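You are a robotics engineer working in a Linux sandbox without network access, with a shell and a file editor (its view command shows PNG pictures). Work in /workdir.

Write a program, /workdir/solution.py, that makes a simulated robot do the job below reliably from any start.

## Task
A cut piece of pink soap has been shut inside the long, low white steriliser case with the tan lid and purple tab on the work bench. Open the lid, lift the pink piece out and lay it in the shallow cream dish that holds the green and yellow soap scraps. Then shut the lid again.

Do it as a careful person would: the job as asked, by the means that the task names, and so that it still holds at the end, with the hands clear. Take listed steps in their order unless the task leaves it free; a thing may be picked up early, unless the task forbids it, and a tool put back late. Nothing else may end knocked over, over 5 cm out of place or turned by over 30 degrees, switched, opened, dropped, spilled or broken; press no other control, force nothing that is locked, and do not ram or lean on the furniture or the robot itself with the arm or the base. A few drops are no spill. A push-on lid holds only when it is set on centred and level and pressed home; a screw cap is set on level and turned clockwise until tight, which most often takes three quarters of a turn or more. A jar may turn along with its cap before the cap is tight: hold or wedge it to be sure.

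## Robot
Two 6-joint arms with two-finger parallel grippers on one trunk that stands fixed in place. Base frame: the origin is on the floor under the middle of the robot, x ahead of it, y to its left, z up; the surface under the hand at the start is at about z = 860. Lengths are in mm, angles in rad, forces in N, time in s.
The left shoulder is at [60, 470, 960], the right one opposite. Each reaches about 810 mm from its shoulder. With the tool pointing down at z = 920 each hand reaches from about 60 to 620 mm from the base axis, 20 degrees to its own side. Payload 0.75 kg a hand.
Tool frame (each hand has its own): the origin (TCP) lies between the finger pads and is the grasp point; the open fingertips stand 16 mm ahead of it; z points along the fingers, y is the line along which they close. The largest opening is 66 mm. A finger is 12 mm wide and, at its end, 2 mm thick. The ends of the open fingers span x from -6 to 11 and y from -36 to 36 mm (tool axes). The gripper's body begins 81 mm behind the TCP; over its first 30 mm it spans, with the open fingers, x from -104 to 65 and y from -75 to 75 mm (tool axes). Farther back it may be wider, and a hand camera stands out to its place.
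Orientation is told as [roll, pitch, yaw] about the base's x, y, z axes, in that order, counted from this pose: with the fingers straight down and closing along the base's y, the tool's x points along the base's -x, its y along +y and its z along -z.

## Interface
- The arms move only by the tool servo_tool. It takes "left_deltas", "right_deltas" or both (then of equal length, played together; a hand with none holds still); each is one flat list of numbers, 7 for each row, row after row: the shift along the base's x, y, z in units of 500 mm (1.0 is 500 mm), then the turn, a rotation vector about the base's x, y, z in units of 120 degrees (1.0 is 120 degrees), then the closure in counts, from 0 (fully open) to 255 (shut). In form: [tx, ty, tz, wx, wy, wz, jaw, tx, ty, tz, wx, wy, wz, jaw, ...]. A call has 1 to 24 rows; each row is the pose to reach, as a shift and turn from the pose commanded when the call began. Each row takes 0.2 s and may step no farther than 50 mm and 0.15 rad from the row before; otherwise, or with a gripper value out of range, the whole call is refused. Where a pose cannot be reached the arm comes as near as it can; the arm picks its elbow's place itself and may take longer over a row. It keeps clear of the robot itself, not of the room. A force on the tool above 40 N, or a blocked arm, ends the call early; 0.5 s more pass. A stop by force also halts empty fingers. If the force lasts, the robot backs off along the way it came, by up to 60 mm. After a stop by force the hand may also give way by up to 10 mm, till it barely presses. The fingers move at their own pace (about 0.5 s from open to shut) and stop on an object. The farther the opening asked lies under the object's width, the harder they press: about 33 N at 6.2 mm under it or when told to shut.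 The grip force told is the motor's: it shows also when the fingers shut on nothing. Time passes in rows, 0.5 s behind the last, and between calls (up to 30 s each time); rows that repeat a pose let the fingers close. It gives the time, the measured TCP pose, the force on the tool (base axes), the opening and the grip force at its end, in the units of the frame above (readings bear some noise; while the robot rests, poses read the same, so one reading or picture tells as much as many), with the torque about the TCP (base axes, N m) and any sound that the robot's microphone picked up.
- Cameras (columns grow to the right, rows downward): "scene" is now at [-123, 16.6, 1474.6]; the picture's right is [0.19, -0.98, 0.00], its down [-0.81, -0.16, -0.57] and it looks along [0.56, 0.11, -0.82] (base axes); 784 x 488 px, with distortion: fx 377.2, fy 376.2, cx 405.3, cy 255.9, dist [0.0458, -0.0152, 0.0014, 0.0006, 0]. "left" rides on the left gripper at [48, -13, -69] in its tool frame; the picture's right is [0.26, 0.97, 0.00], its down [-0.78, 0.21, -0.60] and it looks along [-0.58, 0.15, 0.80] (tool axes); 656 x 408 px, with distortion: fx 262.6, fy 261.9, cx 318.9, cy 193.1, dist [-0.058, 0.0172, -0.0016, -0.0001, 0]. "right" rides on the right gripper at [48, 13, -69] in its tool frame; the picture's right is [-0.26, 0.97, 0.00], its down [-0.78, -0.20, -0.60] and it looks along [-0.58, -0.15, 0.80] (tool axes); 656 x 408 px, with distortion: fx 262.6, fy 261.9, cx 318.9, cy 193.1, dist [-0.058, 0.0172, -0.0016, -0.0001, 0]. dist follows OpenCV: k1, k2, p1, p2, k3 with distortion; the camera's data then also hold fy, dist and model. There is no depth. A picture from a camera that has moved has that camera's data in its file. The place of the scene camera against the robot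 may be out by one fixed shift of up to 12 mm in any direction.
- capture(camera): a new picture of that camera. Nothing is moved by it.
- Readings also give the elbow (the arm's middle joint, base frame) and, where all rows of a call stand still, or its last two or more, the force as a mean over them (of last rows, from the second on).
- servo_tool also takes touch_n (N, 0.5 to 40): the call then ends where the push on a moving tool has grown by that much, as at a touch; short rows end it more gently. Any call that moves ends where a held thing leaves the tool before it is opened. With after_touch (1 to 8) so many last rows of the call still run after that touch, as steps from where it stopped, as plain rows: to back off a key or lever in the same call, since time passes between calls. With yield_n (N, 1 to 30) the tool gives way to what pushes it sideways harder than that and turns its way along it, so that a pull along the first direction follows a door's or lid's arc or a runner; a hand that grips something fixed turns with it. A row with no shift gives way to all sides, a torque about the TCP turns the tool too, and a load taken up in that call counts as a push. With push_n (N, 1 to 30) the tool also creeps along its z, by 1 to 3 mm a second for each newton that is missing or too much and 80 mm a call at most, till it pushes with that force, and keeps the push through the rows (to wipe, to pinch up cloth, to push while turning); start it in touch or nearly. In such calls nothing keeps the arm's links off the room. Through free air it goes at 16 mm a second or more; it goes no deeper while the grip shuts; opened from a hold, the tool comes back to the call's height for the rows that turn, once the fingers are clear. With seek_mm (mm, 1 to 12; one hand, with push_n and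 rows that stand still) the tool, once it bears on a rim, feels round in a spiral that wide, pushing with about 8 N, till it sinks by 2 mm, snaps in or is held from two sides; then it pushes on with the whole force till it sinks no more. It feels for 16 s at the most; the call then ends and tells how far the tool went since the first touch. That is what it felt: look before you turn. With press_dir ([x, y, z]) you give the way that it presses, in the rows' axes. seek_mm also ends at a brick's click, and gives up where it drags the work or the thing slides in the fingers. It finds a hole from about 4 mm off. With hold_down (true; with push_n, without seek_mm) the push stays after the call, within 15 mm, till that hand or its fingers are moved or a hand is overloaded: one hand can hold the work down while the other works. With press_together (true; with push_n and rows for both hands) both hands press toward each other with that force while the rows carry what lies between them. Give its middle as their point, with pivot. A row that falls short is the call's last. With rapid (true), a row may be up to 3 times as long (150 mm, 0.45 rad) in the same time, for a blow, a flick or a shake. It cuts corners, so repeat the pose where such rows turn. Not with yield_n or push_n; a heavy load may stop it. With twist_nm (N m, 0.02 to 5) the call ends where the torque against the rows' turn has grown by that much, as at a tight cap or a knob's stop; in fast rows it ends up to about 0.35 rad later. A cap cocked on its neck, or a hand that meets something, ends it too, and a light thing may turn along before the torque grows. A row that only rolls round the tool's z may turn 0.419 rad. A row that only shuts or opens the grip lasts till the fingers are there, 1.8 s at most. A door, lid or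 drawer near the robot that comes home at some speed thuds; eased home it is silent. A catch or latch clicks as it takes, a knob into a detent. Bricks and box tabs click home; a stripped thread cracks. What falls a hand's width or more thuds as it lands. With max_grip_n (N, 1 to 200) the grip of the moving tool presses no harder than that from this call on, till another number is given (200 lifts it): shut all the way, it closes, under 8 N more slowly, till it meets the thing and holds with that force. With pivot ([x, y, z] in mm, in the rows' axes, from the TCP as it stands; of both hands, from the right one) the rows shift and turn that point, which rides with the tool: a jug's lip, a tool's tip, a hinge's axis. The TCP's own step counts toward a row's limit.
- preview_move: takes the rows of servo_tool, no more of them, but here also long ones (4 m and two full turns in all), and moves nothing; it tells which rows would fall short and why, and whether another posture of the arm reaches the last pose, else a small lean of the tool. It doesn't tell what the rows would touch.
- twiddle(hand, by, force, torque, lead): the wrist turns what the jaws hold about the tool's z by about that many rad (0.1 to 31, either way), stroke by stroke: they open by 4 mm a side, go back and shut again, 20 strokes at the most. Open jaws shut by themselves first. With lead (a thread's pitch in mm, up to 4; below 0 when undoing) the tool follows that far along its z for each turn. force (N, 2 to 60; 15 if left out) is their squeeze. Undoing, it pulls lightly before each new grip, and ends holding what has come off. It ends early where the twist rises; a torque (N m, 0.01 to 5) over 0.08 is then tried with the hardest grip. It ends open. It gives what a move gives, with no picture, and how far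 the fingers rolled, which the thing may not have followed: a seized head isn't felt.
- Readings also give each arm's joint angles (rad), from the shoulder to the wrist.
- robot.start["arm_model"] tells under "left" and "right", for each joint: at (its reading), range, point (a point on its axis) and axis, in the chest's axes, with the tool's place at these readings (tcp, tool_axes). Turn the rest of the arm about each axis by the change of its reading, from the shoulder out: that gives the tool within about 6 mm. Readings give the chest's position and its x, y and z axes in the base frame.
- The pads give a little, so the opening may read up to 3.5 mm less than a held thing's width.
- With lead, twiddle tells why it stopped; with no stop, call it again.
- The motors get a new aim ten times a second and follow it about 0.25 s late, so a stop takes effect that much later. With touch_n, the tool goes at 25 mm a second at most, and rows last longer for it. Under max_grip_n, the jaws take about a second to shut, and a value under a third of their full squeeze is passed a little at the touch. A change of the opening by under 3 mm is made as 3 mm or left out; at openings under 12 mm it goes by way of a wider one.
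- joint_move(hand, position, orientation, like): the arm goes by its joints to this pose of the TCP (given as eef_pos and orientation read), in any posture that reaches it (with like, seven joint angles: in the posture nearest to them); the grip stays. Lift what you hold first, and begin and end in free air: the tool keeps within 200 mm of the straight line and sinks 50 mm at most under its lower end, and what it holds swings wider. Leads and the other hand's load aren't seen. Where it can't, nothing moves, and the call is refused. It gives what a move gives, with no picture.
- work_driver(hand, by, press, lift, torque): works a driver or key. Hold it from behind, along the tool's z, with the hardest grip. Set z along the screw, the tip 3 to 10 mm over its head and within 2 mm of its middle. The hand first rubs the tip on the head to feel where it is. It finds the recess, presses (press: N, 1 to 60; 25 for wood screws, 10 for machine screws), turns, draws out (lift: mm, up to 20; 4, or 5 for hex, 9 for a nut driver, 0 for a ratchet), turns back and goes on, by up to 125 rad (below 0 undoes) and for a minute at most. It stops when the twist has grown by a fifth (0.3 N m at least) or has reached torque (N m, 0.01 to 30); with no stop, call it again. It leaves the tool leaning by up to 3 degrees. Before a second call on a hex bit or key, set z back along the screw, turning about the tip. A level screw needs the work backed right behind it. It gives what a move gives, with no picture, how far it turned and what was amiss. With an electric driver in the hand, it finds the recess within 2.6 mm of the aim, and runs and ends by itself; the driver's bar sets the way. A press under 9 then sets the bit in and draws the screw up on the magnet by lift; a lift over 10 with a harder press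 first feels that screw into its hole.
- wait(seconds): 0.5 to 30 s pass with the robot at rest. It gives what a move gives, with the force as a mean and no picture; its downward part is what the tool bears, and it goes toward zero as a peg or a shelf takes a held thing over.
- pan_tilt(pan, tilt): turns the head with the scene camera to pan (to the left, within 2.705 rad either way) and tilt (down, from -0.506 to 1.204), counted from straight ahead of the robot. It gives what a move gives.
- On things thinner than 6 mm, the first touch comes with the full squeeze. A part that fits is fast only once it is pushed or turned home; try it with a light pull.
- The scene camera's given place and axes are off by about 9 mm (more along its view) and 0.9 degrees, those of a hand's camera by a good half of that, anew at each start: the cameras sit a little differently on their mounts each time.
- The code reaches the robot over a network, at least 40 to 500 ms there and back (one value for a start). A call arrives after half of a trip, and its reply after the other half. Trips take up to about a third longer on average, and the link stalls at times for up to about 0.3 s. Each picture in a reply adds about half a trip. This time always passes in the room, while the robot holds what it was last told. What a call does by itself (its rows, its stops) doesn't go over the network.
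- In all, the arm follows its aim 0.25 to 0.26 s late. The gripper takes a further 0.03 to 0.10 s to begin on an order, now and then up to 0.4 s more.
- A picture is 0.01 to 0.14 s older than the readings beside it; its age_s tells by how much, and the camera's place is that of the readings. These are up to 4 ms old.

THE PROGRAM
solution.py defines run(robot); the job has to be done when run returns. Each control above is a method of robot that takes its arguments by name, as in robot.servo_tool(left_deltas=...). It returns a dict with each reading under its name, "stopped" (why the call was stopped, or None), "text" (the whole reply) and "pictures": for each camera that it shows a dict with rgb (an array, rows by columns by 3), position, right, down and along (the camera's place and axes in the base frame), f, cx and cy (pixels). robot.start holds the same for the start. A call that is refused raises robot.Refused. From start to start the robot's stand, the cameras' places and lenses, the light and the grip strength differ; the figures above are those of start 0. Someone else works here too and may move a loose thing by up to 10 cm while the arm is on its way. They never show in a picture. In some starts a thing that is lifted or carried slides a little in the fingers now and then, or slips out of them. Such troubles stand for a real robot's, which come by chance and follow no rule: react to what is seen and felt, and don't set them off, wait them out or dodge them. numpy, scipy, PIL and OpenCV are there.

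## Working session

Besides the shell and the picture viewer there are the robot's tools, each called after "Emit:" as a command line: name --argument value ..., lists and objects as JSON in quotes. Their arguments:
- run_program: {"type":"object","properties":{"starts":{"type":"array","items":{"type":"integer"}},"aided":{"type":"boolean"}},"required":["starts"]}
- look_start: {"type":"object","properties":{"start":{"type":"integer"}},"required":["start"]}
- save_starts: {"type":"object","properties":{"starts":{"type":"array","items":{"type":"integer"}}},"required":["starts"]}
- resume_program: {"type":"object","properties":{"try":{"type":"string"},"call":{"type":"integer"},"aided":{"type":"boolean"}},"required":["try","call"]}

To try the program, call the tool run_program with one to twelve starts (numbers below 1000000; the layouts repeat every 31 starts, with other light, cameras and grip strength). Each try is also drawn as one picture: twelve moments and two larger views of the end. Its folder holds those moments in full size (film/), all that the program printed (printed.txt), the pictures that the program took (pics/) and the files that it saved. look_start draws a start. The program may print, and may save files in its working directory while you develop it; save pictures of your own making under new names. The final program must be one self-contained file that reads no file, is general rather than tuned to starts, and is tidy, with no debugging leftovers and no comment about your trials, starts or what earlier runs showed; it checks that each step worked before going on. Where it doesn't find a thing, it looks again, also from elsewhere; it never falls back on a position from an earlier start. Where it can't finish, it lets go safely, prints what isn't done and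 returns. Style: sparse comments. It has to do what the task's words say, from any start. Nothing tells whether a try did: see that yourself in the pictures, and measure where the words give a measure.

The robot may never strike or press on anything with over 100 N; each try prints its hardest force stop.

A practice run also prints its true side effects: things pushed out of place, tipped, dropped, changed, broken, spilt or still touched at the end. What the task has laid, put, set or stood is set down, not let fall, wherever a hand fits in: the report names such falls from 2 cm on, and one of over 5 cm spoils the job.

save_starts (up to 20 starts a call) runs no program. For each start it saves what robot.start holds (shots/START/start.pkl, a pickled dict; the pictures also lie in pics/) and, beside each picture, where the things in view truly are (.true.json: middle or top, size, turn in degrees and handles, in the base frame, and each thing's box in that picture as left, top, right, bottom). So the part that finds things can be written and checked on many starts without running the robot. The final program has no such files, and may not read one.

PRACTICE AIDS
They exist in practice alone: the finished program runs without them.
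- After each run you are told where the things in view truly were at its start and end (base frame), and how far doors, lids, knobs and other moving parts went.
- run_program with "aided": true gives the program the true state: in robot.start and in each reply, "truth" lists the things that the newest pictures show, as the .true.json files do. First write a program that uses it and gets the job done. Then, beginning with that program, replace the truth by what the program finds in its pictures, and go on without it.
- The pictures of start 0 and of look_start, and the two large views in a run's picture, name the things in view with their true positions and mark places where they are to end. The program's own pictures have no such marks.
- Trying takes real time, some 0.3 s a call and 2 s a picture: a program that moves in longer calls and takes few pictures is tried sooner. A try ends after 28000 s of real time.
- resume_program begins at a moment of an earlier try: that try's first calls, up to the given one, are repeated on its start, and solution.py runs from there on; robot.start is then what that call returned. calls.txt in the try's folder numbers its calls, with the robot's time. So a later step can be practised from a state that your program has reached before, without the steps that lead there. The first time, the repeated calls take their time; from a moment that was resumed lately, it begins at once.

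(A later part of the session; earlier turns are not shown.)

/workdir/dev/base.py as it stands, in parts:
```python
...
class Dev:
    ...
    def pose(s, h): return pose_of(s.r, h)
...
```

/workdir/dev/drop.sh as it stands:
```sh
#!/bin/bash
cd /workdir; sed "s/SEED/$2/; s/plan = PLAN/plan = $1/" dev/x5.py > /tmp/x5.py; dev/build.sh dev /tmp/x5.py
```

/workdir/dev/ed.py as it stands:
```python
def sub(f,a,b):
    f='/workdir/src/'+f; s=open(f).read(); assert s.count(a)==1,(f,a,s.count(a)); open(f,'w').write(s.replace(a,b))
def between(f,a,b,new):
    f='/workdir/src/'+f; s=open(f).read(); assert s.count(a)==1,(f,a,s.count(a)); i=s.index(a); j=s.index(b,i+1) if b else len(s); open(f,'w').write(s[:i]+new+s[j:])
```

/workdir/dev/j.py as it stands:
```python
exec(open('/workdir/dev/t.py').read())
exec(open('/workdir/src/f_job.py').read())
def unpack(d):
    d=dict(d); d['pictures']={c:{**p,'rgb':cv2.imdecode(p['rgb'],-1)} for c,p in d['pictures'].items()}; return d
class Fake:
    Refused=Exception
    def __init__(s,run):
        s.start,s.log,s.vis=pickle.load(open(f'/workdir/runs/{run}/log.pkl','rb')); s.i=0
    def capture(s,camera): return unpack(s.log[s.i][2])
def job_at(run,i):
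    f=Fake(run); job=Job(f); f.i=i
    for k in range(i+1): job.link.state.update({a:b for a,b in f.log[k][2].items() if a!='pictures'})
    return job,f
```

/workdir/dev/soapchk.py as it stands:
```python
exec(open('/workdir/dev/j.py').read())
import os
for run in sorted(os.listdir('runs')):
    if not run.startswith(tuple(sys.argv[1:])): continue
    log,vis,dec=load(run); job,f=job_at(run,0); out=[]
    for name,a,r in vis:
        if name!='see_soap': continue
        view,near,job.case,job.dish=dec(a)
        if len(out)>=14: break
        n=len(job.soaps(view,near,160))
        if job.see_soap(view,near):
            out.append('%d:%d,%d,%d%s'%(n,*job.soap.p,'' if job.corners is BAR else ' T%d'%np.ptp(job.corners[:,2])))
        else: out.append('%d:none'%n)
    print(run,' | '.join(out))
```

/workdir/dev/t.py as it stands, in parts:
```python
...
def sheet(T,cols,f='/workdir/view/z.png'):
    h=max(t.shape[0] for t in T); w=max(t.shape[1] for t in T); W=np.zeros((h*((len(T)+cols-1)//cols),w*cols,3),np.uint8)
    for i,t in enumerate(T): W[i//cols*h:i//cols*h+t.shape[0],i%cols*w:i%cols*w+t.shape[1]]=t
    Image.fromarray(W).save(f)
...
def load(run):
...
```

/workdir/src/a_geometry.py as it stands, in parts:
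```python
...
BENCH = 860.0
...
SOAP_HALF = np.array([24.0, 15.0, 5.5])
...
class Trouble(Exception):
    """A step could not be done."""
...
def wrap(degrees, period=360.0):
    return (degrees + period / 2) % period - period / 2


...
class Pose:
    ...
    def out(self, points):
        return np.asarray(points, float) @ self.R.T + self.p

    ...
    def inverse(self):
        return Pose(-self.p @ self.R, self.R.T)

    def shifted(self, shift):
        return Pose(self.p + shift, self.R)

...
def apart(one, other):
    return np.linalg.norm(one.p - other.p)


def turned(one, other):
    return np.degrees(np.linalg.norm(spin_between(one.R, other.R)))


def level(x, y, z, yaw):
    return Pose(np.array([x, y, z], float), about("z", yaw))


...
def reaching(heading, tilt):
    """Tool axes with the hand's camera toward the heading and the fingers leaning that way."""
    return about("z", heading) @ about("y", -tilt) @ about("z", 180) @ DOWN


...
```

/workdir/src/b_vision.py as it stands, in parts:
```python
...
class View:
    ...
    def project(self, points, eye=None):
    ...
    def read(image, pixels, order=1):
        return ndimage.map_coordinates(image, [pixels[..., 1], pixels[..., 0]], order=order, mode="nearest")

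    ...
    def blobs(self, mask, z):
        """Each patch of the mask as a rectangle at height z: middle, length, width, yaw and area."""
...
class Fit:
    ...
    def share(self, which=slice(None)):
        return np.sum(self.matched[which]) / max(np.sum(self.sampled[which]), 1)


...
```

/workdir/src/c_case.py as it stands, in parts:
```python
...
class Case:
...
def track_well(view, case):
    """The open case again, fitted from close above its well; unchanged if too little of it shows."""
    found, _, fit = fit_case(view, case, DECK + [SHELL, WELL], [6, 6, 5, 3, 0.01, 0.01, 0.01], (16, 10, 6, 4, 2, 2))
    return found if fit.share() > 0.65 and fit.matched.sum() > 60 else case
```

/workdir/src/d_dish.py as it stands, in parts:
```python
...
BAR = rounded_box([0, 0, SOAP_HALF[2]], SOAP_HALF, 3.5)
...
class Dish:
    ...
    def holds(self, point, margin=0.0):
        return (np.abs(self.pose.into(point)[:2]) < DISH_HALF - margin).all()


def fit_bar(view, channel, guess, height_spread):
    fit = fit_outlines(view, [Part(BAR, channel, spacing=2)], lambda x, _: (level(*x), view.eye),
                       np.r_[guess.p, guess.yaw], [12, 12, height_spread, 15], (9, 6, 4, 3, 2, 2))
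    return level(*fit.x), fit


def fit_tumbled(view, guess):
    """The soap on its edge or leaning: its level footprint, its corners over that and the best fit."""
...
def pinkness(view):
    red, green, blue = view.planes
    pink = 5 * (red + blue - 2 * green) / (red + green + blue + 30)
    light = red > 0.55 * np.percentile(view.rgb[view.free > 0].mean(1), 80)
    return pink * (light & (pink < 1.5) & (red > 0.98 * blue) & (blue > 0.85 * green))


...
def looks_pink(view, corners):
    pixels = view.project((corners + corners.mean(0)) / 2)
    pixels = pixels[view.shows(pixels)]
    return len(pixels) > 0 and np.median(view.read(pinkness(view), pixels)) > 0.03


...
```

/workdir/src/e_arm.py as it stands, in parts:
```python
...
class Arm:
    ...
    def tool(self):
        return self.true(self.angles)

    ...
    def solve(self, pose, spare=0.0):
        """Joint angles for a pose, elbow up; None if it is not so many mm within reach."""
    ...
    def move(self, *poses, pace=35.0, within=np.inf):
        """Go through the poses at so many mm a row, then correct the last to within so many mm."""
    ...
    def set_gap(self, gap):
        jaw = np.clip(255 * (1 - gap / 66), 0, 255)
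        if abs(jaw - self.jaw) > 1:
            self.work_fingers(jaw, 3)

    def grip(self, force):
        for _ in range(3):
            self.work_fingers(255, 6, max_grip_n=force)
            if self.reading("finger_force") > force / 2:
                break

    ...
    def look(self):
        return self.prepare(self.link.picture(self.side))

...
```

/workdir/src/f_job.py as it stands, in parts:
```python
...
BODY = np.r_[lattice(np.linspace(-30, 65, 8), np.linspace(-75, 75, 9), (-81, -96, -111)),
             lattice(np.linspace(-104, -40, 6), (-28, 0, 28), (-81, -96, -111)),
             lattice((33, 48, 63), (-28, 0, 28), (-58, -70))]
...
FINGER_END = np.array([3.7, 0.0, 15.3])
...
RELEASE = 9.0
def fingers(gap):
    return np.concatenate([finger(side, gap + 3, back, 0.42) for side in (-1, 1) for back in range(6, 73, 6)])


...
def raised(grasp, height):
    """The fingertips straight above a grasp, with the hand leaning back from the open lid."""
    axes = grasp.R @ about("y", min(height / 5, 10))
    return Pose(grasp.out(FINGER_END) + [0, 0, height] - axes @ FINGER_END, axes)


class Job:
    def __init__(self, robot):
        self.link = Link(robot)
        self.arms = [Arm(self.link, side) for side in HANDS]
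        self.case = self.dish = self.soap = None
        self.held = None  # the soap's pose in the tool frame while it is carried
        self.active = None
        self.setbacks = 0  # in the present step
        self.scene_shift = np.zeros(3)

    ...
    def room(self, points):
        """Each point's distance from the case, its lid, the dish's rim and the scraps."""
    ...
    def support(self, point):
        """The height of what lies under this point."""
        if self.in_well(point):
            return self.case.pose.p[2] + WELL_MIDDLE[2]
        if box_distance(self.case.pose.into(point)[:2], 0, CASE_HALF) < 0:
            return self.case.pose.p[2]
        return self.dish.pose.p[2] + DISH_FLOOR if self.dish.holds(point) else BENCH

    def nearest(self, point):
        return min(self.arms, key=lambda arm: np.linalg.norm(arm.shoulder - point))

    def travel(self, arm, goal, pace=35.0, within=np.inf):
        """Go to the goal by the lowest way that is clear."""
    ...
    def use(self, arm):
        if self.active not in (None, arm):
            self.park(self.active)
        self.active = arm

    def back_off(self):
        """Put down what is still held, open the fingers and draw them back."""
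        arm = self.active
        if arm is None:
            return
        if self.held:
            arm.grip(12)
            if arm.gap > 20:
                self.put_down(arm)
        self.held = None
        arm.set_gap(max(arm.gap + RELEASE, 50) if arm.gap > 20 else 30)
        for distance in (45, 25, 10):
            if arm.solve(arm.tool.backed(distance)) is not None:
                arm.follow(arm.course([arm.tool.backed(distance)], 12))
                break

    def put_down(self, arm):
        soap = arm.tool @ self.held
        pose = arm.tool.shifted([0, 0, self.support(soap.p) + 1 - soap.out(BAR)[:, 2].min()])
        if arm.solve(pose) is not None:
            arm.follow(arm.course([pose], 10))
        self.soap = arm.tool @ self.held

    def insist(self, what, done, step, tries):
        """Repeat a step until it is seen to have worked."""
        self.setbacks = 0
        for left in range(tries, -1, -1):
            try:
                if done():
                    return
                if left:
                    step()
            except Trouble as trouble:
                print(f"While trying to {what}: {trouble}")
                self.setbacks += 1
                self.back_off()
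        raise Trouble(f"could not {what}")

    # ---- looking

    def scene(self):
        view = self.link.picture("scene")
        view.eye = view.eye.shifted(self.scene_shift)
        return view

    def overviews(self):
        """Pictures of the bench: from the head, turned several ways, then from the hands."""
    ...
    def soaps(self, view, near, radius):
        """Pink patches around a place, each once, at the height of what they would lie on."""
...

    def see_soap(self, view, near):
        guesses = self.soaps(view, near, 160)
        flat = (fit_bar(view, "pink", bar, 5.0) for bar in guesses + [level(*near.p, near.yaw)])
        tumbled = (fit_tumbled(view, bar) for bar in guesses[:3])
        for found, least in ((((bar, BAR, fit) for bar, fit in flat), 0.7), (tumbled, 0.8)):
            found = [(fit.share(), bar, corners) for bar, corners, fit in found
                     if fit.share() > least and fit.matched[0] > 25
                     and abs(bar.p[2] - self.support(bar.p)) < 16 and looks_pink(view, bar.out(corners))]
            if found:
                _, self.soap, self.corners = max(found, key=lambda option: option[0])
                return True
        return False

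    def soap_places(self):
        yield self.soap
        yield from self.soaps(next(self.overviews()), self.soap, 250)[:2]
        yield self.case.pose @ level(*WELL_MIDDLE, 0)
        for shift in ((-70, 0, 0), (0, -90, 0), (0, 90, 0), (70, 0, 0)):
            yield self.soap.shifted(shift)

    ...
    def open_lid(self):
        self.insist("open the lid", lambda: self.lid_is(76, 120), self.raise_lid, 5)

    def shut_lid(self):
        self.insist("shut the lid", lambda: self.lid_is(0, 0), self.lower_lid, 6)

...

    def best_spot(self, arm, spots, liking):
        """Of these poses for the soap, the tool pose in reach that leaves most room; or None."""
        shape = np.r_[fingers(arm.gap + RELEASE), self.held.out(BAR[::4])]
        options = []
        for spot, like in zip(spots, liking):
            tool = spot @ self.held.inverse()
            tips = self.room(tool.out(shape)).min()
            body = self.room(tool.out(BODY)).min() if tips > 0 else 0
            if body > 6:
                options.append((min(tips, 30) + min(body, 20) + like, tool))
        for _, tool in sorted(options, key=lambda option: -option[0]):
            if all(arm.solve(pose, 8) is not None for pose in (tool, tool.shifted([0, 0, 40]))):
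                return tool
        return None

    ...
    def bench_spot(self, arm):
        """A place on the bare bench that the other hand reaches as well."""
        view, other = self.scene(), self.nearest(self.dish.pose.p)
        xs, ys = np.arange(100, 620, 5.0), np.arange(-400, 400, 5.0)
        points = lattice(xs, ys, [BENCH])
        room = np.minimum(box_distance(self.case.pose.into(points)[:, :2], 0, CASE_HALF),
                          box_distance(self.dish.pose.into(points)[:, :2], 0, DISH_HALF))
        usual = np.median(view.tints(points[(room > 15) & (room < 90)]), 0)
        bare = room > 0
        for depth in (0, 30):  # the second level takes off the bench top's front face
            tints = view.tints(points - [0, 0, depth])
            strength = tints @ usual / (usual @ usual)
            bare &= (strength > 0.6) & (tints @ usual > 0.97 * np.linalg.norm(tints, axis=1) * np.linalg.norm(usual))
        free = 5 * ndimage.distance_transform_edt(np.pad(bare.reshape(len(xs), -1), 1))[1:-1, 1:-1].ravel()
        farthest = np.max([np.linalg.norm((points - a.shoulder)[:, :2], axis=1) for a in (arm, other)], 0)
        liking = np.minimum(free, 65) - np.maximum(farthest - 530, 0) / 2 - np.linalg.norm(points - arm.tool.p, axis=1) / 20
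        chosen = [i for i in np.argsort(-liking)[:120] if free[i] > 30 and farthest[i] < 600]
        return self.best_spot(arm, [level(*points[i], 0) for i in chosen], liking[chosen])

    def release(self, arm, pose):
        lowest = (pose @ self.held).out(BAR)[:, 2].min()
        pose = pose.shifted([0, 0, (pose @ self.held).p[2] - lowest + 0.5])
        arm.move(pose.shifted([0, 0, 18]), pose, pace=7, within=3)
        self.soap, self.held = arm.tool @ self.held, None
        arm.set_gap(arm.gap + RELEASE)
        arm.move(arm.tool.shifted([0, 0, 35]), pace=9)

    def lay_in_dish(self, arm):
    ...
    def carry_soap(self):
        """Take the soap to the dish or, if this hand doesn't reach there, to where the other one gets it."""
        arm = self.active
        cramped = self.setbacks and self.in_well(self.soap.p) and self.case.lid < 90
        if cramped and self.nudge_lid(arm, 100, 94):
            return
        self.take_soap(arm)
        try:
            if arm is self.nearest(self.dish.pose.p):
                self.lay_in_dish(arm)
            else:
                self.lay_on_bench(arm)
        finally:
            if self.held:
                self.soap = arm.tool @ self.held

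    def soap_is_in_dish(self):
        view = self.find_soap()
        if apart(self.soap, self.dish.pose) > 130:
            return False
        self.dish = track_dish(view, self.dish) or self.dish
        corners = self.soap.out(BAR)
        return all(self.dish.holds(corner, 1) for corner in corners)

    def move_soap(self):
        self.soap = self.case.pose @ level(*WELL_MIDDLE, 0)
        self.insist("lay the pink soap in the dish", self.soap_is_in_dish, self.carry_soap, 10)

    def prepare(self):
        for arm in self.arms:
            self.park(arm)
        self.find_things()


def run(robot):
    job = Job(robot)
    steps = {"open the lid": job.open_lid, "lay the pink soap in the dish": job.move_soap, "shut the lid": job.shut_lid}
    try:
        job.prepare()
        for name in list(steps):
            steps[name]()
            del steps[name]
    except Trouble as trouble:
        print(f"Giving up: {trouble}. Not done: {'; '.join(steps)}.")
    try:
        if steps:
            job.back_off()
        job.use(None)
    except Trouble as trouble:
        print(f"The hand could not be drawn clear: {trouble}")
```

```bash
cd /workdir; python3 - <<'E'
exec(open('/workdir/dev/j.py').read())
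log,vis,dec=load('020_start21')
job,f=job_at('020_start21',0)
T=[]
for name,a,r in vis:
    if name!='see_soap': continue
    view,near,job.case,job.dish=dec(a)
    if view.index not in (76,80,81): continue
    pink=pinkness(view)
    print(view.index)
    for least in np.geomspace(0.6, 0.06, 12)[2:8]:
        mask = ndimage.binary_opening(pink > least, iterations=2)
        print('  %.2f'%least,[(b.middle[:2],int(b.length),int(b.width),int(b.area)) for b in view.blobs(mask, 885) if np.linalg.norm(b.middle[:2]-[505,113])<60 and b.area>100])
    u,v=view.project(np.array([505,113,894.])).astype(int)
    c=lambda im:cv2.resize(im[v-45:v+45,u-60:u+60],None,fx=3,fy=3,interpolation=cv2.INTER_NEAREST)
    T+=[c(view.rgb.astype(np.uint8)),c(np.repeat(np.clip(pink*500,0,255).astype(np.uint8)[...,None],3,2)),c(np.repeat(np.clip(view.channels['pink']*250,0,255).astype(np.uint8)[...,None],3,2))]
sheet(T,3)
E
```

```text
76
  0.39 []
  0.32 [(array([520.9, 113.5]), 48, 8, 233)]
  0.26 [(array([515.9, 111.6]), 54, 43, 984)]
  0.21 [(array([516.5,  88.5]), 178, 44, 1972)]
  0.17 [(array([520.2,  79.9]), 24, 11, 122), (array([516.9,  87.9]), 180, 45, 2092)]
  0.14 [(array([488.9,  56.3]), 80, 63, 2666), (array([509.9,  90.9]), 189, 60, 3221)]
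80
  0.39 []
  0.32 [(array([520.3, 111.2]), 50, 9, 225)]
  0.26 [(array([521.3, 112.7]), 51, 25, 433)]
  0.21 [(array([515.7, 133.8]), 98, 43, 1150)]
  0.17 [(array([519.2,  61.4]), 22, 15, 154), (array([516.1,  89.9]), 186, 44, 2096)]
  0.14 [(array([464.4, 149.7]), 61, 44, 1142), (array([489. ,  55.7]), 77, 57, 2615), (array([512.8, 160.2]), 42, 42, 943), (array([516.3,  89.7]), 186, 44, 2192)]
81
  0.39 []
  0.32 [(array([519.1, 112.9]), 48, 7, 246)]
  0.26 [(array([518. , 117.4]), 59, 26, 1039)]
  0.21 [(array([515.8,  90.9]), 185, 43, 2012)]
  0.17 [(array([455.6, 141.5]), 24, 10, 136), (array([516.2,  90.3]), 186, 44, 2140)]
  0.14 [(array([492.3, 151.2]), 17, 11, 110), (array([489.1,  55.2]), 77, 57, 2636), (array([511.3, 145.8]), 15, 9, 108), (array([516.6, 165. ]), 34, 26, 446), (array([516.5,  90.2]), 187, 45, 2254)]
```

View /workdir/view/z.png

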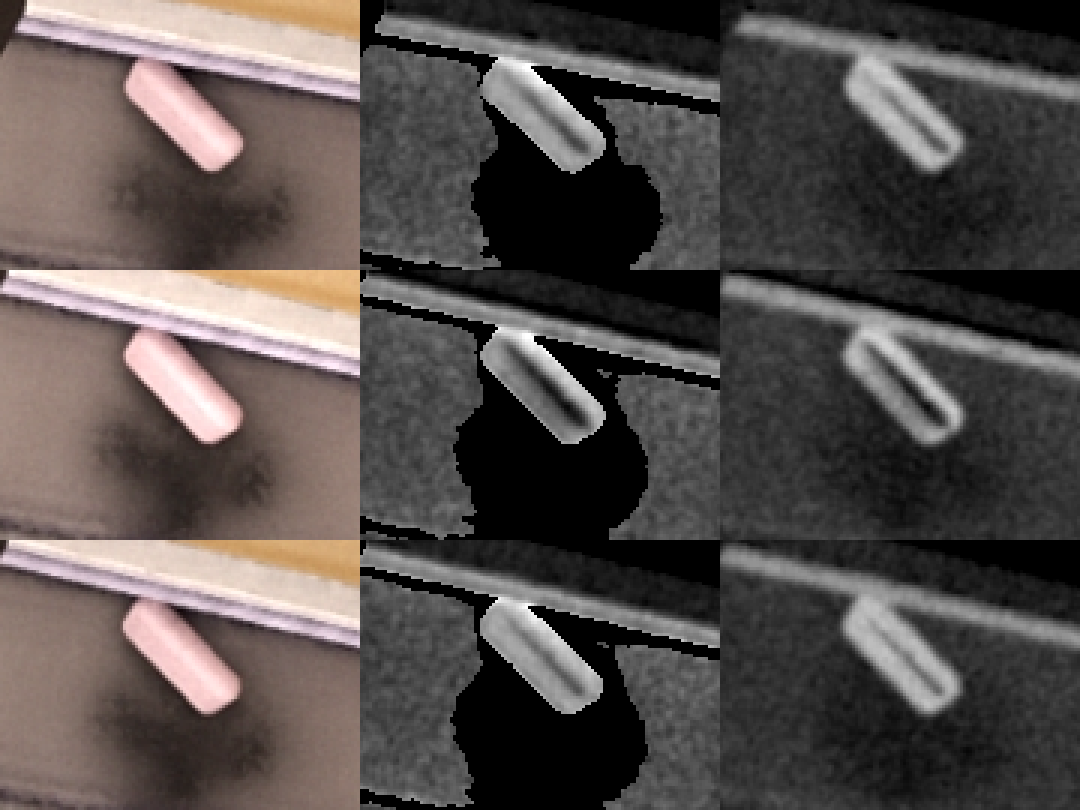

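```bash
cd /workdir; python3 - <<'E'
exec(open('dev/ed.py').read())
D='d_dish.py'
between(D,'def pinkness(','def looks_pink(','''def pinkness(view, warmth=0.98):
    red, green, blue = view.planes
    pink = 5 * (red + blue - 2 * green) / (red + green + blue + 30)
    light = red > 0.55 * np.percentile(view.rgb[view.free > 0].mean(1), 80)
    return pink * (light & (pink < 1.5) & (red > warmth * blue) & (blue > 0.85 * green))


def pink_bars(view, heights):
    """Patches of pink that may be the soap, whole or in part, if it lies at one of these heights."""
    for pink, least in product((pinkness(view), pinkness(view, 1.09)), np.geomspace(0.6, 0.06, 12)):
        mask = ndimage.binary_opening(pink > least, iterations=2)
        for z in heights:
            for blob in view.blobs(mask, z + 8):
                if blob.area > max(400, 0.6 * blob.length * blob.width) and blob.length < 75 and 10 < blob.width < 50:
                    yield level(*blob.middle[:2], z, blob.yaw)


''')
E
python3 dev/soapchk.py 020; sed -n '/def soap_grasp/,/def best_spot/p' src/f_job.py | head -5
```

```text
020_start18 2:434,101,876 | 1:434,100,876 | 1:437,99,876 | 2:437,99,875 | 1:436,98,877 | 1:369,57,933 | 1:368,56,929 | 3:369,56,933 | 1:280,-32,859 | 1:280,-31,859 | 1:361,-103,863
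020_start19 4:429,49,874 | 1:429,48,875 | 4:431,47,875 | 1:431,46,875 | 1:430,45,876 | 3:415,41,877 | 2:415,41,876 | 3:415,41,875 | 3:415,41,876 | 1:415,41,876 | 1:416,41,876 | 3:415,41,876 | 2:415,40,876
020_start20 1:481,100,877 | 2:481,100,877 | 1:487,106,878 | 2:487,106,876 | 1:487,105,876 | 1:468,107,875 | 2:467,106,876 | 1:319,-18,858 | 1:320,-18,858 | 1:410,-118,861
020_start21 2:488,102,877 | 2:486,100,877 | 1:489,101,877 | 2:488,101,878 | 1:487,100,877 | 1:518,112,880 | 1:512,114,879 T29 | 3:517,112,879 | 2:512,115,879 T29 | 1:none | 0:none | 1:517,111,879 | 1:512,115,880 T30 | 1:512,114,880 T29
    def soap_grasp(self, arm):
        """The grasp that leaves the hand most room, and the width that it closes on."""
        options = []
        for turn, skew, tilt, along in product((0, 180, 90, 270), (0, -12, 12, -25, 25), (6, 10, 14, 20, 28, 0), range(-16, 17, 2)):
            width = 2 * SOAP_HALF[0 if turn % 180 else 1]
```

```bash
cd /workdir; python3 - <<'E'
exec(open('dev/ed.py').read())
F='f_job.py'
between(F,'    def see_soap(','    def soap_places(','''    def see_soap(self, view, near):
        def sound(bar, corners, fit):
            rests = abs(bar.p[2] - self.support(bar.p)) < 16
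            return fit.share() > 0.7 and fit.matched[0] > 25 and rests and looks_pink(view, bar.out(corners))

        guesses = self.soaps(view, near, 160)
        flat = [fit_bar(view, "pink", bar, 5.0) for bar in guesses + [level(*near.p, near.yaw)]]
        found = [(fit.share(), bar, BAR) for bar, fit in flat if sound(bar, BAR, fit)]
        if all(share < 0.88 for share, *_ in found):
            tumbled = [fit_tumbled(view, bar) for bar in guesses[:3]]
            found += [(fit.share() - 0.12, bar, corners if corners[:, 2].max() > 17 else BAR)
                      for bar, corners, fit in tumbled if fit.share() > 0.8 and sound(bar, corners, fit)]
        if found:
            _, self.soap, self.corners = max(found, key=lambda option: option[0])
        return bool(found)

''')
between(F,'    def soap_grasp(','    def best_spot(','''    def soap_grasps(self):
        """Ways to take the soap: a cost, the tool's pose and the width that the fingers come down over."""
        size = np.ptp(self.corners, axis=0)
        for turn, skew, tilt in product((0, 180, 90, 270), (0, -12, 12, -25, 25, -40, 40), (6, 10, 14, 20, 28, 0, -8)):
            length, width = size[[1, 0] if turn % 180 else [0, 1]]
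            slant, heading = np.tan(np.radians(abs(skew))), self.soap.yaw + turn + skew
            axes, span = reaching(heading, tilt), width * np.hypot(1, slant) + 14 * slant
            for along in range(-16, 17, 2):
                if abs(along) + slant * width / 2 <= max(length / 2 - 7, 0) and span < 56:
                    height = max(1.5, size[2] / 2 - 6) + abs(tilt) / 11
                    end = (self.soap @ level(0, 0, 0, turn)).out([along, 0, height])
                    cost = abs(tilt - 10) / 6 + abs(along) / 5 + abs(skew) / 2 + abs(wrap(heading)) / 45
                    yield cost + 6 * (width > 40), Pose(end - axes @ FINGER_END, axes), span

    def soap_grasp(self, arm):
        """The grasp that leaves the hand most room, and its width."""
        best = (-np.inf, None)
        for cost, grasp, width in sorted(self.soap_grasps(), key=lambda option: option[0]):
            if 33 - cost < best[0]:
                break
            body, tips = (self.room(grasp.out(shape)).min() for shape in (BODY, fingers(width + 16)))
            worth = 2 * min(tips, 9) + 0.25 * min(tips, 16) + 1.5 * min(body, 4) + 0.25 * min(body, 20) - cost
            if min(body, tips) > -1 and worth > best[0]:
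                if all(arm.solve(pose, 5) is not None for pose in (grasp, raised(grasp, 50))):
                    best = (worth, (grasp, width))
        if not best[1]:
            raise Trouble(f"the {arm.side} hand has no room to take the soap")
        return best[1]

    def take_soap(self, arm):
        """Pick the soap up; true if it lies flat and square between the fingers."""
        grasp, width = self.soap_grasp(arm)
        arm.set_gap(width + 20)
        in_well = self.in_well(self.soap.p)
        for _ in range(3):
            self.travel(arm, raised(grasp, 50), pace=25, within=6)
            view, before = arm.look(), self.soap
            if not self.see_soap(view, self.soap):
                raise Trouble("the soap is not where it was")
            if in_well and apart(before, self.soap) < 25:
                self.case = track_well(view, Case(self.case.pose.shifted(self.soap.p - before.p), self.case.lid))
            before, (grasp, width) = grasp, self.soap_grasp(arm)
            if apart(before, grasp) < 16 and turned(before, grasp) < 14:
                break
        arm.set_gap(width + 20)
        arm.move(raised(grasp, 35), raised(grasp, 20), raised(grasp, 8), grasp, pace=8, within=2.5)
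        arm.grip(12)
        flat = self.corners is BAR
        if not (25 if flat else 6) < arm.gap < width + 5:
            raise Trouble("the fingers missed the soap")
        crosswise = arm.gap > 44 and abs(wrap(grasp.yaw - self.soap.yaw, 180)) > 30
        self.held = arm.tool.inverse() @ level(*self.soap.p, arm.tool.yaw + 90 * crosswise)
        self.held.p[1] = 0
        arm.move(*(raised(arm.tool, height) for height in ((12, 30, 50, 72) if in_well else (12, 25))), pace=9)
        return flat and abs(arm.gap - 2 * SOAP_HALF[0 if crosswise else 1]) < 3

''')
sub(F,'''        return self.best_spot(arm, [level(*points[i], 0) for i in chosen], liking[chosen])''',
'''        spots = list(product(chosen, (0, 180, 90, 270)))
        return self.best_spot(arm, [level(*points[i], yaw) for i, yaw in spots],
                              [liking[i] - 8 * (yaw > 0) for i, yaw in spots])''')
sub(F,'''        arm.set_gap(arm.gap + RELEASE)
        arm.move(arm.tool.shifted([0, 0, 35]), pace=9)
''','''        if arm.gap < 20:
            self.tip_over(arm)
        else:
            arm.set_gap(arm.gap + RELEASE)
        arm.move(arm.tool.shifted([0, 0, 35]), pace=9)

    @staticmethod
    def tip_over(arm):
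        """Lay the soap flat that stands on its edge between the fingers."""
        arm.set_gap(66)
        start = arm.tool.shifted([0, 0, BENCH + 20 - arm.tool.out(FINGER_END)[2]])
        sideways = start.R[:, 1] * np.sign(start.R[:, 1] @ (arm.shoulder - start.p))
        arm.move(start, start.shifted(44 * sideways), pace=7)
''')
sub(F,'''        self.take_soap(arm)
        try:
            if arm is self.nearest(self.dish.pose.p):''','''        try:
            if self.take_soap(arm) and arm is self.nearest(self.dish.pose.p):''')
sub(F,'''        corners = self.soap.out(BAR)
        return all(self.dish.holds(corner, 1) for corner in corners)''','''        return self.corners is BAR and all(self.dish.holds(corner, 1) for corner in self.soap.out(BAR))''')
sub(F,'''        self.held = None  # the soap's''','''        self.corners = BAR  # of the soap as it lies, over its level footprint
        self.held = None  # the soap's''')
sub(F,'''            arm.grip(12)
            if arm.gap > 20:
                self.put_down(arm)
        self.held = None
        arm.set_gap(max(arm.gap + RELEASE, 50) if arm.gap > 20 else 30)''','''            arm.grip(12)
            if arm.gap > 6:
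                self.put_down(arm)
        self.held = None
        arm.set_gap(max(arm.gap + RELEASE, 50) if arm.gap > 20 else 30)''')
between(F,'def run(robot):',None,'''def run(robot):
    job = Job(robot)
    steps = {"open the lid": job.open_lid, "lay the pink soap in the dish": job.move_soap, "shut the lid": job.shut_lid}
    undone = list(steps)
    try:
        job.prepare()
        for name, step in steps.items():
            if step():
                undone.remove(name)
            elif step == job.open_lid:
                break
        job.use(None)
    except Trouble as trouble:
        print(f"Stopping: {trouble}")
    if undone:
        print(f"Not done: {'; '.join(undone)}.")
''')
between(F,'    def insist(','    # ---- looking','''    def insist(self, what, done, step, tries):
        """Repeat a step until it is seen to have worked; false if it never is."""
        self.setbacks = 0
        for left in range(tries, -1, -1):
            try:
                if done():
                    return True
                if left:
                    step()
            except Trouble as trouble:
                print(f"While trying to {what}: {trouble}")
                self.setbacks += 1
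                self.back_off()
        return False

''')
sub(F,'        self.insist("open','        return self.insist("open')
sub(F,'        self.insist("shut','        return self.insist("shut')
sub(F,'        self.insist("lay','        return self.insist("lay')
E
python3 dev/soapchk.py 020_start21 020_start19; dev/drop.sh "{('left','take_soap'):[(.4,1)],('left','lay_on_bench'):[(.1,.5)],('right','lay_in_dish'):[(.5,1)]}" a
```

```text
020_start19 4:429,49,874 | 1:429,48,875 | 4:431,47,875 | 1:431,46,875 | 1:430,45,876 | 3:415,41,877 | 2:415,41,876 | 3:415,41,875 | 3:415,41,876 | 1:415,41,876 | 1:416,41,876 | 3:415,41,876 | 2:415,40,876
020_start21 2:488,102,877 | 2:486,100,877 | 1:489,101,877 | 2:488,101,878 | 1:487,100,877 | 1:513,114,878 T30 | 1:512,114,879 T29 | 3:512,115,878 T30 | 2:512,115,879 T29 | 1:none | 0:none | 1:512,114,878 T29 | 1:512,115,880 T30 | 1:512,114,880 T29
1545 solution.py
```

Emit:
run_program --starts '[19,21,22,23]' --aided true

```text
start 19: the program ran to its end; ended at 542 s after 226 calls; force stops 0; side effects: none; picture: runs/021_start19/film.png
truly, at the start (base frame, mm): uv steriliser lid middle [430.0, 50.0, 939.0], turned to -0.0 degrees (shut 0.0, open 105.0); soap scrap dish middle [370.0, -220.0, 867.0], turned 90.0 degrees; uv steriliser start button middle [357.0, -25.0, 934.0], slid to -0.0 (shut 0.0, open 3.0); uv steriliser box middle [416.0, 50.0, 897.0], turned -90.0 degrees; soap scrap middle [370.0, -220.0, 868.0], turned -93.0 degrees; soap scrap middle [367.0, -270.0, 868.0], turned -85.0 degrees; uv steriliser box cord middle [530.0, 25.0, 877.0]; rechargeable battery middle [570.0, -105.0, 870.0], turned -174.0 degrees; rechargeable battery middle [570.0, -150.0, 870.0], turned -177.0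 degrees; battery tray middle [570.0, -150.0, 868.0], turned -90.0 degrees; reading glasses middle [550.0, 250.0, 868.0], turned 98.0 degrees; rechargeable battery middle [570.0, -195.0, 870.0], turned -180.0 degrees; battery middle [540.0, -305.0, 867.0], turned 95.0 degrees
truly, at the end (base frame, mm): uv steriliser lid middle [429.0, 50.0, 939.0], turned to -0.0 degrees (shut 0.0, open 105.0); soap scrap middle [272.0, -214.0, 875.0], turned 82.0 degrees; soap scrap dish middle [370.0, -220.0, 867.0], turned 90.0 degrees; soap scrap middle [367.0, -270.0, 868.0], turned -85.0 degrees; soap scrap middle [370.0, -220.0, 868.0], turned -93.0 degrees; nine-volt battery middle [550.0, 410.0, 868.0], turned -100.0 degrees; spent battery box middle [550.0, -490.0, 882.0], turned -94.0 degrees; smoke detector test button middle [559.0, 559.0, 896.0], slid to -0.0 (shut 0.0, open 3.0); battery middle [540.0, -305.0, 867.0], turned 95.0 degrees; reading glasses middle [550.0, 250.0, 868.0], turned 98.0 degrees; smoke detector middle [588.0, 554.0, 878.0], turned -100.0 degrees; smoke detector battery flap middle [608.0, 550.0, 899.0], turned to -0.0 degrees (shut 0.0, open 110.0); uv steriliser start button middle [356.0, -24.0, 934.0], slid to -0.0 (shut 0.0, open 3.0); bench inner right top drawer middle [425.0, -440.0, 706.0], slid to 0.0 (shut 0.0, open 347.0); bench far left top drawer middle [425.0, 520.0, 706.0], slid to 0.0 (shut 0.0, open 347.0); rechargeable battery middle [570.0, -195.0, 870.0], turned -180.0 degrees
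truly, parts that move: uv steriliser lid turns from 0 (shut) to 105 (open) degrees: -0 at the start, -0 to 100.7 on the way, -0 at the end; uv steriliser start button slides from 0 (shut) to 3 (open) mm: -0 at the start, -0 to -0 on the way, -0 at the end; smoke detector test button slides from 0 (shut) to 3 (open) mm: -0 at the start, -0 to -0 on the way, -0 at the end; smoke detector battery flap turns from 0 (shut) to 110 (open) degrees: -0 at the start, -0 to -0 on the way, -0 at the end; bench inner right top drawer slides from 0 (shut) to 347 (open) mm: 0 at the start, 0 to 0 on the way, 0 at the end; bench far left top drawer slides from 0 (shut) to 347 (open) mm: 0 at the start, 0 to 0 on the way, 0 at the end; ultrasonic cleaner start button slides from 0 (shut) to 3 (open) mm: -0 at the start, -0 to -0 on the way, -0 at the end; bench inner left top drawer slides from 0 (shut) to 347 (open) mm: 0 at the start, 0 to 0 on the way, 0 at the end
DROP ('left', 'take_soap') [431.5  49.6 920.3]
While trying to lay the pink soap in the dish: the left arm was stopped: the held thing left the tool
DROP ('left', 'lay_on_bench') [424.9  46.9 987.4]
While trying to lay the pink soap in the dish: the left arm was stopped: the held thing left the tool
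Not done: lay the pink soap in the dish.

start 21: the program ran to its end; ended at 569 s after 222 calls; force stops 0; side effects: soap end was dropped, not set down; picture: runs/021_start21/film.png
truly, at the start (base frame, mm): uv steriliser lid middle [480.0, 100.0, 939.0], turned to -0.0 degrees (shut 0.0, open 105.0); soap scrap dish middle [420.0, -170.0, 867.0], turned 90.0 degrees; uv steriliser start button middle [407.0, 25.0, 934.0], slid to -0.0 (shut 0.0, open 3.0); uv steriliser box middle [466.0, 100.0, 897.0], turned -90.0 degrees; soap scrap middle [417.0, -220.0, 868.0], turned -85.0 degrees; uv steriliser box cord middle [580.0, 75.0, 877.0]; spent battery box middle [600.0, -440.0, 882.0], turned -94.0 degrees; reading glasses middle [600.0, 300.0, 868.0], turned 98.0 degrees; soap scrap middle [420.0, -170.0, 868.0], turned -93.0 degrees
truly, at the end (base frame, mm): uv steriliser lid middle [479.0, 100.0, 939.0], turned to -0.0 degrees (shut 0.0, open 105.0); soap scrap dish middle [420.0, -170.0, 867.0], turned 90.0 degrees; soap scrap middle [417.0, -220.0, 868.0], turned -85.0 degrees; soap scrap middle [420.0, -170.0, 868.0], turned -93.0 degrees; spent battery box middle [600.0, -440.0, 882.0], turned -94.0 degrees; nine-volt battery middle [600.0, 460.0, 868.0], turned -100.0 degrees; battery middle [590.0, -255.0, 867.0], turned 95.0 degrees; uv steriliser box middle [465.0, 100.0, 897.0], turned -90.0 degrees; reading glasses middle [600.0, 300.0, 868.0], turned 98.0 degrees; bench inner right top drawer middle [475.0, -390.0, 706.0], slid to 0.0 (shut 0.0, open 347.0)
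truly, parts that move: uv steriliser lid turns from 0 (shut) to 105 (open) degrees: -0 at the start, -0 to 102.1 on the way, -0 at the end; uv steriliser start button slides from 0 (shut) to 3 (open) mm: -0 at the start, -0 to -0 on the way, -0 at the end; smoke detector test button slides from 0 (shut) to 3 (open) mm: -0 at the start, -0 to -0 on the way, -0 at the end; ultrasonic cleaner start button slides from 0 (shut) to 3 (open) mm: -0 at the start, -0 to -0 on the way, -0 at the end; bench inner left top drawer slides from 0 (shut) to 347 (open) mm: 0 at the start, 0 to 0 on the way, 0 at the end; ultrasonic cleaner lid turns from 0 (shut) to 105 (open) degrees: -0 at the start, -0 to -0 on the way, -0 at the end; bench inner right top drawer slides from 0 (shut) to 347 (open) mm: 0 at the start, 0 to 0 on the way, 0 at the end; battery test button slides from 0 (shut) to 3 (open) mm: -0 at the start, -0 to -0 on the way, -0 at the end
DROP ('left', 'take_soap') [488.1 102.4 940.9]
While trying to lay the pink soap in the dish: the left arm was stopped: the held thing left the tool
DROP ('left', 'lay_on_bench') [436.9  61.  958.2]
While trying to lay the pink soap in the dish: the left arm was stopped: the held thing left the tool
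While trying to lay the pink soap in the dish: the right hand has no room to take the soap
While trying to lay the pink soap in the dish: the pink soap is not to be seen
While trying to lay the pink soap in the dish: the soap is not where it was
While trying to lay the pink soap in the dish: the pink soap is not to be seen
While trying to lay the pink soap in the dish: the left hand has no room to take the soap
While trying to lay the pink soap in the dish: the soap is not where it was
While trying to lay the pink soap in the dish: the pink soap is not to be seen
Not done: lay the pink soap in the dish.

start 22: the program ran to its end; ended at 509 s after 238 calls; force stops 0; side effects: none; picture: runs/021_start22/film.png
truly, at the start (base frame, mm): uv steriliser lid middle [480.0, 100.0, 939.0], turned to -0.0 degrees (shut 0.0, open 105.0); soap scrap dish middle [420.0, -170.0, 867.0], turned 90.0 degrees; uv steriliser start button middle [407.0, 25.0, 934.0], slid to -0.0 (shut 0.0, open 3.0); uv steriliser box middle [466.0, 100.0, 897.0], turned -90.0 degrees; soap scrap middle [420.0, -170.0, 868.0], turned -93.0 degrees; soap scrap middle [417.0, -220.0, 868.0], turned -85.0 degrees; uv steriliser box cord middle [580.0, 75.0, 877.0]
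truly, at the end (base frame, mm): uv steriliser lid middle [480.0, 100.0, 939.0], turned to -0.0 degrees (shut 0.0, open 105.0); soap scrap middle [346.0, -299.0, 865.0], turned -87.0 degrees; soap scrap dish middle [420.0, -170.0, 867.0], turned 90.0 degrees; soap scrap middle [417.0, -220.0, 868.0], turned -85.0 degrees; soap scrap middle [420.0, -170.0, 868.0], turned -93.0 degrees; nine-volt battery middle [600.0, 460.0, 868.0], turned -100.0 degrees; spent battery box middle [600.0, -440.0, 882.0], turned -94.0 degrees; reading glasses middle [600.0, 300.0, 868.0], turned 98.0 degrees; uv steriliser box middle [467.0, 100.0, 897.0], turned -89.0 degrees; smoke detector test button middle [609.0, 609.0, 896.0], slid to -0.0 (shut 0.0, open 3.0); battery middle [590.0, -255.0, 867.0], turned 95.0 degrees
truly, parts that move: uv steriliser lid turns from 0 (shut) to 105 (open) degrees: -0 at the start, -0 to 100.2 on the way, -0 at the end; uv steriliser start button slides from 0 (shut) to 3 (open) mm: -0 at the start, -0 to -0 on the way, -0 at the end; smoke detector test button slides from 0 (shut) to 3 (open) mm: -0 at the start, -0 to -0 on the way, -0 at the end; ultrasonic cleaner start button slides from 0 (shut) to 3 (open) mm: -0 at the start, -0 to -0 on the way, -0 at the end; bench inner left top drawer slides from 0 (shut) to 347 (open) mm: 0 at the start, 0 to 0 on the way, 0 at the end; ultrasonic cleaner lid turns from 0 (shut) to 105 (open) degrees: -0 at the start, -0 to -0 on the way, -0 at the end; bench inner left second drawer slides from 0 (shut) to 347 (open) mm: 0 at the start, 0 to 0 on the way, 0 at the end; battery test button slides from 0 (shut) to 3 (open) mm: -0 at the start, -0 to -0 on the way, -0 at the end
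DROP ('left', 'take_soap') [474.2  98.3 930.2]
While trying to lay the pink soap in the dish: the left arm was stopped: the held thing left the tool
DROP ('left', 'lay_on_bench') [ 390.9   43.8 1001.8]
While trying to lay the pink soap in the dish: the left arm was stopped: the held thing left the tool
DROP ('right', 'lay_in_dish') [377.  -73.1 957.1]
While trying to lay the pink soap in the dish: the right arm was stopped: the held thing left the tool
Not done: lay the pink soap in the dish.

start 23: the program ran to its end; ended at 510 s after 185 calls; force stops 0; side effects: soap end was dropped, not set down; picture: runs/021_start23/film.png
truly, at the start (base frame, mm): uv steriliser lid middle [480.0, 100.0, 939.0], turned to -0.0 degrees (shut 0.0, open 105.0); soap scrap dish middle [420.0, -170.0, 867.0], turned 90.0 degrees; uv steriliser start button middle [407.0, 25.0, 934.0], slid to -0.0 (shut 0.0, open 3.0); uv steriliser box middle [466.0, 100.0, 897.0], turned -90.0 degrees; soap scrap middle [420.0, -170.0, 868.0], turned -93.0 degrees; soap scrap middle [417.0, -220.0, 868.0], turned -85.0 degrees; uv steriliser box cord middle [580.0, 75.0, 877.0]; reading glasses middle [600.0, 300.0, 868.0], turned 98.0 degrees; rechargeable battery middle [620.0, -100.0, 870.0], turned -177.0 degrees; rechargeable battery middle [620.0, -55.0, 870.0], turned -174.0 degrees; rechargeable battery middle [620.0, -145.0, 870.0], turned -180.0 degrees
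truly, at the end (base frame, mm): uv steriliser lid middle [476.0, 96.0, 939.0], turned to -0.0 degrees (shut 0.0, open 105.0); soap scrap dish middle [420.0, -170.0, 867.0], turned 90.0 degrees; soap scrap middle [417.0, -220.0, 868.0], turned -85.0 degrees; soap scrap middle [420.0, -170.0, 868.0], turned -93.0 degrees; spent battery box middle [600.0, -440.0, 882.0], turned -94.0 degrees; nine-volt battery middle [600.0, 460.0, 868.0], turned -100.0 degrees; reading glasses middle [600.0, 300.0, 868.0], turned 98.0 degrees; uv steriliser box middle [463.0, 95.0, 897.0], turned -87.0 degrees; battery middle [590.0, -255.0, 867.0], turned 95.0 degrees; smoke detector test button middle [609.0, 609.0, 896.0], slid to -0.0 (shut 0.0, open 3.0)
truly, parts that move: uv steriliser lid turns from 0 (shut) to 105 (open) degrees: -0 at the start, -0 to 105 on the way, -0 at the end; uv steriliser start button slides from 0 (shut) to 3 (open) mm: -0 at the start, -0 to -0 on the way, -0 at the end; smoke detector test button slides from 0 (shut) to 3 (open) mm: -0 at the start, -0 to -0 on the way, -0 at the end; bench inner left top drawer slides from 0 (shut) to 347 (open) mm: 0 at the start, 0 to 0 on the way, 0 at the end; ultrasonic cleaner start button slides from 0 (shut) to 3 (open) mm: -0 at the start, -0 to -0 on the way, -0 at the end; ultrasonic cleaner lid turns from 0 (shut) to 105 (open) degrees: -0 at the start, -0 to -0 on the way, -0 at the end
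DROP ('left', 'take_soap') [476.8  99.3 916.8]
While trying to lay the pink soap in the dish: the left arm was stopped: the held thing left the tool
DROP ('left', 'lay_on_bench') [ 427.5   71.  1003. ]
While trying to lay the pink soap in the dish: the left arm was stopped: the held thing left the tool
While trying to lay the pink soap in the dish: the fingers missed the soap
While trying to lay the pink soap in the dish: the fingers missed the soap
While trying to lay the pink soap in the dish: the fingers missed the soap
While trying to lay the pink soap in the dish: the fingers missed the soap
While trying to lay the pink soap in the dish: the fingers missed the soap
While trying to lay the pink soap in the dish: the fingers missed the soap
While trying to lay the pink soap in the dish: the fingers missed the soap
Not done: lay the pink soap in the dish.
```

```bash
cd /workdir; for s in 19 22; do echo == $s; grep -E "TRUE soap scrap \[|take_soap|soap_grasp|release|track_held" runs/021_start$s/trace.txt | cut -c1-125 | sed -n 4,40p; done
```

```text
== 19
[44 ]    TRUE soap scrap [430.0, 51.0, 883.0] 90.0 0
[56 ] soap_grasp [429.3  50.6 893. ] y0.1 t10.0 30.0 room 7.9 9.7
[59 ] soap_grasp [427.4  49.9 892.6] y0.1 t6.0 30.0 room 5.9 10.1
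[63 159.1] take_soap [-3.   0.  21.8] y-0.1 t6.3 29.5
[64 ]    TRUE soap scrap [433.0, 48.0, 961.0] 91.0 11
[73 ]    TRUE soap scrap [439.0, 46.0, 893.0] -151.0 90
[73 ] soap_grasp [431.2  50.  903.1] y-22.4 t20.0 48.86009285811029 room 6.4 1.1
[75 ] soap_grasp [431.4  48.3 899.6] y-22.3 t20.0 48.10671789004199 room 4.8 1.6
[79 203.0] take_soap [-4.7  0.  30.7] y-90.0 t20.5 47.5
[80 ]    TRUE soap scrap [437.0, 47.0, 964.0] 159.0 80
[82 ]    TRUE soap scrap [279.0, 11.0, 907.0] -161.0 88
[82 ]   track_held [-2.5  0.  34. ] y-90.0 t20.5
[85 216.4] release [273.7   9.8 890.4] y-0.0 t20.5 soap [284.4   9.8 857.4] y89.9 t0.2
[89 ]    TRUE soap scrap [281.0, 10.0, 875.0] 0.0 90
[101 ] soap_grasp [284.3   7.4 883.8] y-0.5 t14.0 48.02569624342028 room 23.3 43.2
[103 ] soap_grasp [284.3   6.7 882.7] y-0.7 t14.0 48.30075894708263 room 22.4 43.1
[107 261.1] take_soap [ 0.5  0.  25.6] y-90.0 t14.0 47.5
[108 ]    TRUE soap scrap [282.0, 11.0, 898.0] 178.0 85
[111 ]    TRUE soap scrap [271.0, -136.0, 902.0] 95.0 88
[111 ]   track_held None
[115 278.2] release [ 279.7 -133.3  884.8] y-90.0 t14.0 soap [ 282.  -140.   863.4] y-0.2 t0.4
[118 ]    TRUE soap scrap [274.0, -135.0, 875.0] -89.0 90
[118 ] soap_grasp [ 276.6 -138.2  884.1] y0.3 t10.0 12.235300684617744 room 44.0 51.6
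[121 ] soap_grasp [ 276.  -138.9  883.5] y-0.1 t10.0 11.41209907267644 room 43.4 52.3
[125 302.8] take_soap [ 1.7  0.  25.5] y0.1 t10.2 10.2
[126 ]    TRUE soap scrap [274.0, -134.0, 899.0] -179.0 90
[128 ]    TRUE soap scrap [270.0, -27.0, 904.0] 155.0 90
[128 ]   track_held None
[132 317.9] release [273.8 -30.2 884.8] y0.0 t10.2 soap [278.2 -27.9 861.9] y0.1 t0.3
[134 ]    TRUE soap scrap [268.0, -38.0, 875.0] -56.0 90
[134 ] soap_grasp [272.2 -41.4 885.9] y0.4 t10.0 11.818314827911955 room 25.7 54.4
[137 ] soap_grasp [271.  -41.3 882.4] y0.5 t10.0 11.285259758762102 room 23.7 55.5
[142 340.7] take_soap [ 3.1  0.  24.4] y0.0 t9.6 10.2
[143 ]    TRUE soap scrap [269.0, -38.0, 899.0] 177.0 90
[145 ]   track_held None
[149 355.8] release [ 272.9 -205.1  883.5] y0.0 t9.6 soap [ 281.1 -205.6  862.4] y-0.2 t0.2
[151 ] soap_grasp [ 276.7 -220.9  890.8] y-0.5 t10.0 11.39303816298887 room 82.6 47.3
== 22
[43 ]    TRUE soap scrap [481.0, 100.0, 883.0] 91.0 0
[55 ] soap_grasp [471.5  99.6 892.5] y0.2 t10.0 30.0 room 9.6 9.2
[58 ] soap_grasp [471.9  98.3 893. ] y-0.1 t6.0 30.0 room 5.3 10.6
[62 141.1] take_soap [-0.9  0.  19.8] y-0.0 t6.0 29.2
[63 ]    TRUE soap scrap [480.0, 99.0, 954.0] 91.0 10
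[72 ]    TRUE soap scrap [344.0, 2.0, 865.0] 163.0 180
[72 ] soap_grasp [336.7   5.4 874.5] y-106.5 t0.0 30.0 room 19.7 8.9
[77 ] soap_grasp [336.6   2.6 878.7] y-107.6 t8.0 30.0 room 27.9 11.9
[82 188.7] take_soap [ 1.1  0.  22. ] y-0.1 t7.9 29.2
[83 ]    TRUE soap scrap [347.0, 0.0, 892.0] 163.0 175
[85 ]    TRUE soap scrap [314.0, 2.0, 896.0] 92.0 179
[85 ]   track_held [ 0.3 -0.  21.8] y-0.2 t10.6
[89 200.7] release [303.1   0.3 881.9] y180.0 t7.9 soap [305.9  -0.2 861.9] y180.0 t2.5
[105 ] soap_grasp [308.2  -0.2 875.6] y0.7 t10.0 30.0 room 25.7 62.3
[108 ] soap_grasp [308.5  -0.2 874.2] y0.5 t10.0 30.0 room 24.8 61.8
[112 241.8] take_soap [ 3.7  0.  19.5] y0.0 t9.9 29.2
[121 ]    TRUE soap scrap [382.0, -51.0, 875.0] 105.0 90
[121 ] soap_grasp [369.8 -55.8 882.6] y14.3 t20.0 11.010766168194044 room 20.7 7.9
[124 ] soap_grasp [369.8 -56.3 881.3] y14.1 t20.0 11.435889767205122 room 19.9 7.3
[129 277.3] take_soap [ 4.3  0.  29.5] y0.0 t20.2 10.1
[130 ]    TRUE soap scrap [383.0, -48.0, 900.0] 15.0 90
[132 ]    TRUE soap scrap [323.0, -20.0, 911.0] 13.0 90
[132 ]   track_held None
[136 291.5] release [310.8 -20.  886.2] y0.0 t20.2 soap [326.2 -21.8 859.4] y-0.3 t0.2
[138 ]    TRUE soap scrap [323.0, -38.0, 875.0] 91.0 90
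[138 ] soap_grasp [318.5 -39.4 884. ] y0.5 t10.0 11.383983070467051 room 23.9 51.9
[141 ] soap_grasp [318.  -40.  881.6] y0.8 t10.0 11.365185000409724 room 22.3 52.5
[145 311.1] take_soap [ 1.5  0.  25.8] y0.1 t10.1 10.1
[146 ]    TRUE soap scrap [324.0, -37.0, 899.0] -2.0 90
[148 ]   track_held None
[153 326.9] release [ 324.  -290.1  885.2] y-0.0 t10.1 soap [ 330.  -291.2  859.7] y-0.2 t0.4
[159 ] soap_grasp [ 323.4 -307.   883.7] y-0.2 t10.0 11.34239744704767 room 82.2 51.4
[162 ] soap_grasp [ 323.8 -306.3  882.8] y-0.7 t10.0 14.4803684144937 room 81.1 50.5
[166 353.9] take_soap [ 1.6  0.  25.8] y0.0 t10.4 10.1
[169 ]   track_held None
[173 367.6] release [ 518.8 -320.1  885.1] y-0.0 t10.4 soap [ 525.8 -319.   862.8] y0.3 t0.1
[175 ] soap_grasp [ 520.9 -334.2  886.1] y0.2 t10.0 12.065115196109819 room 89.2 71.9
```

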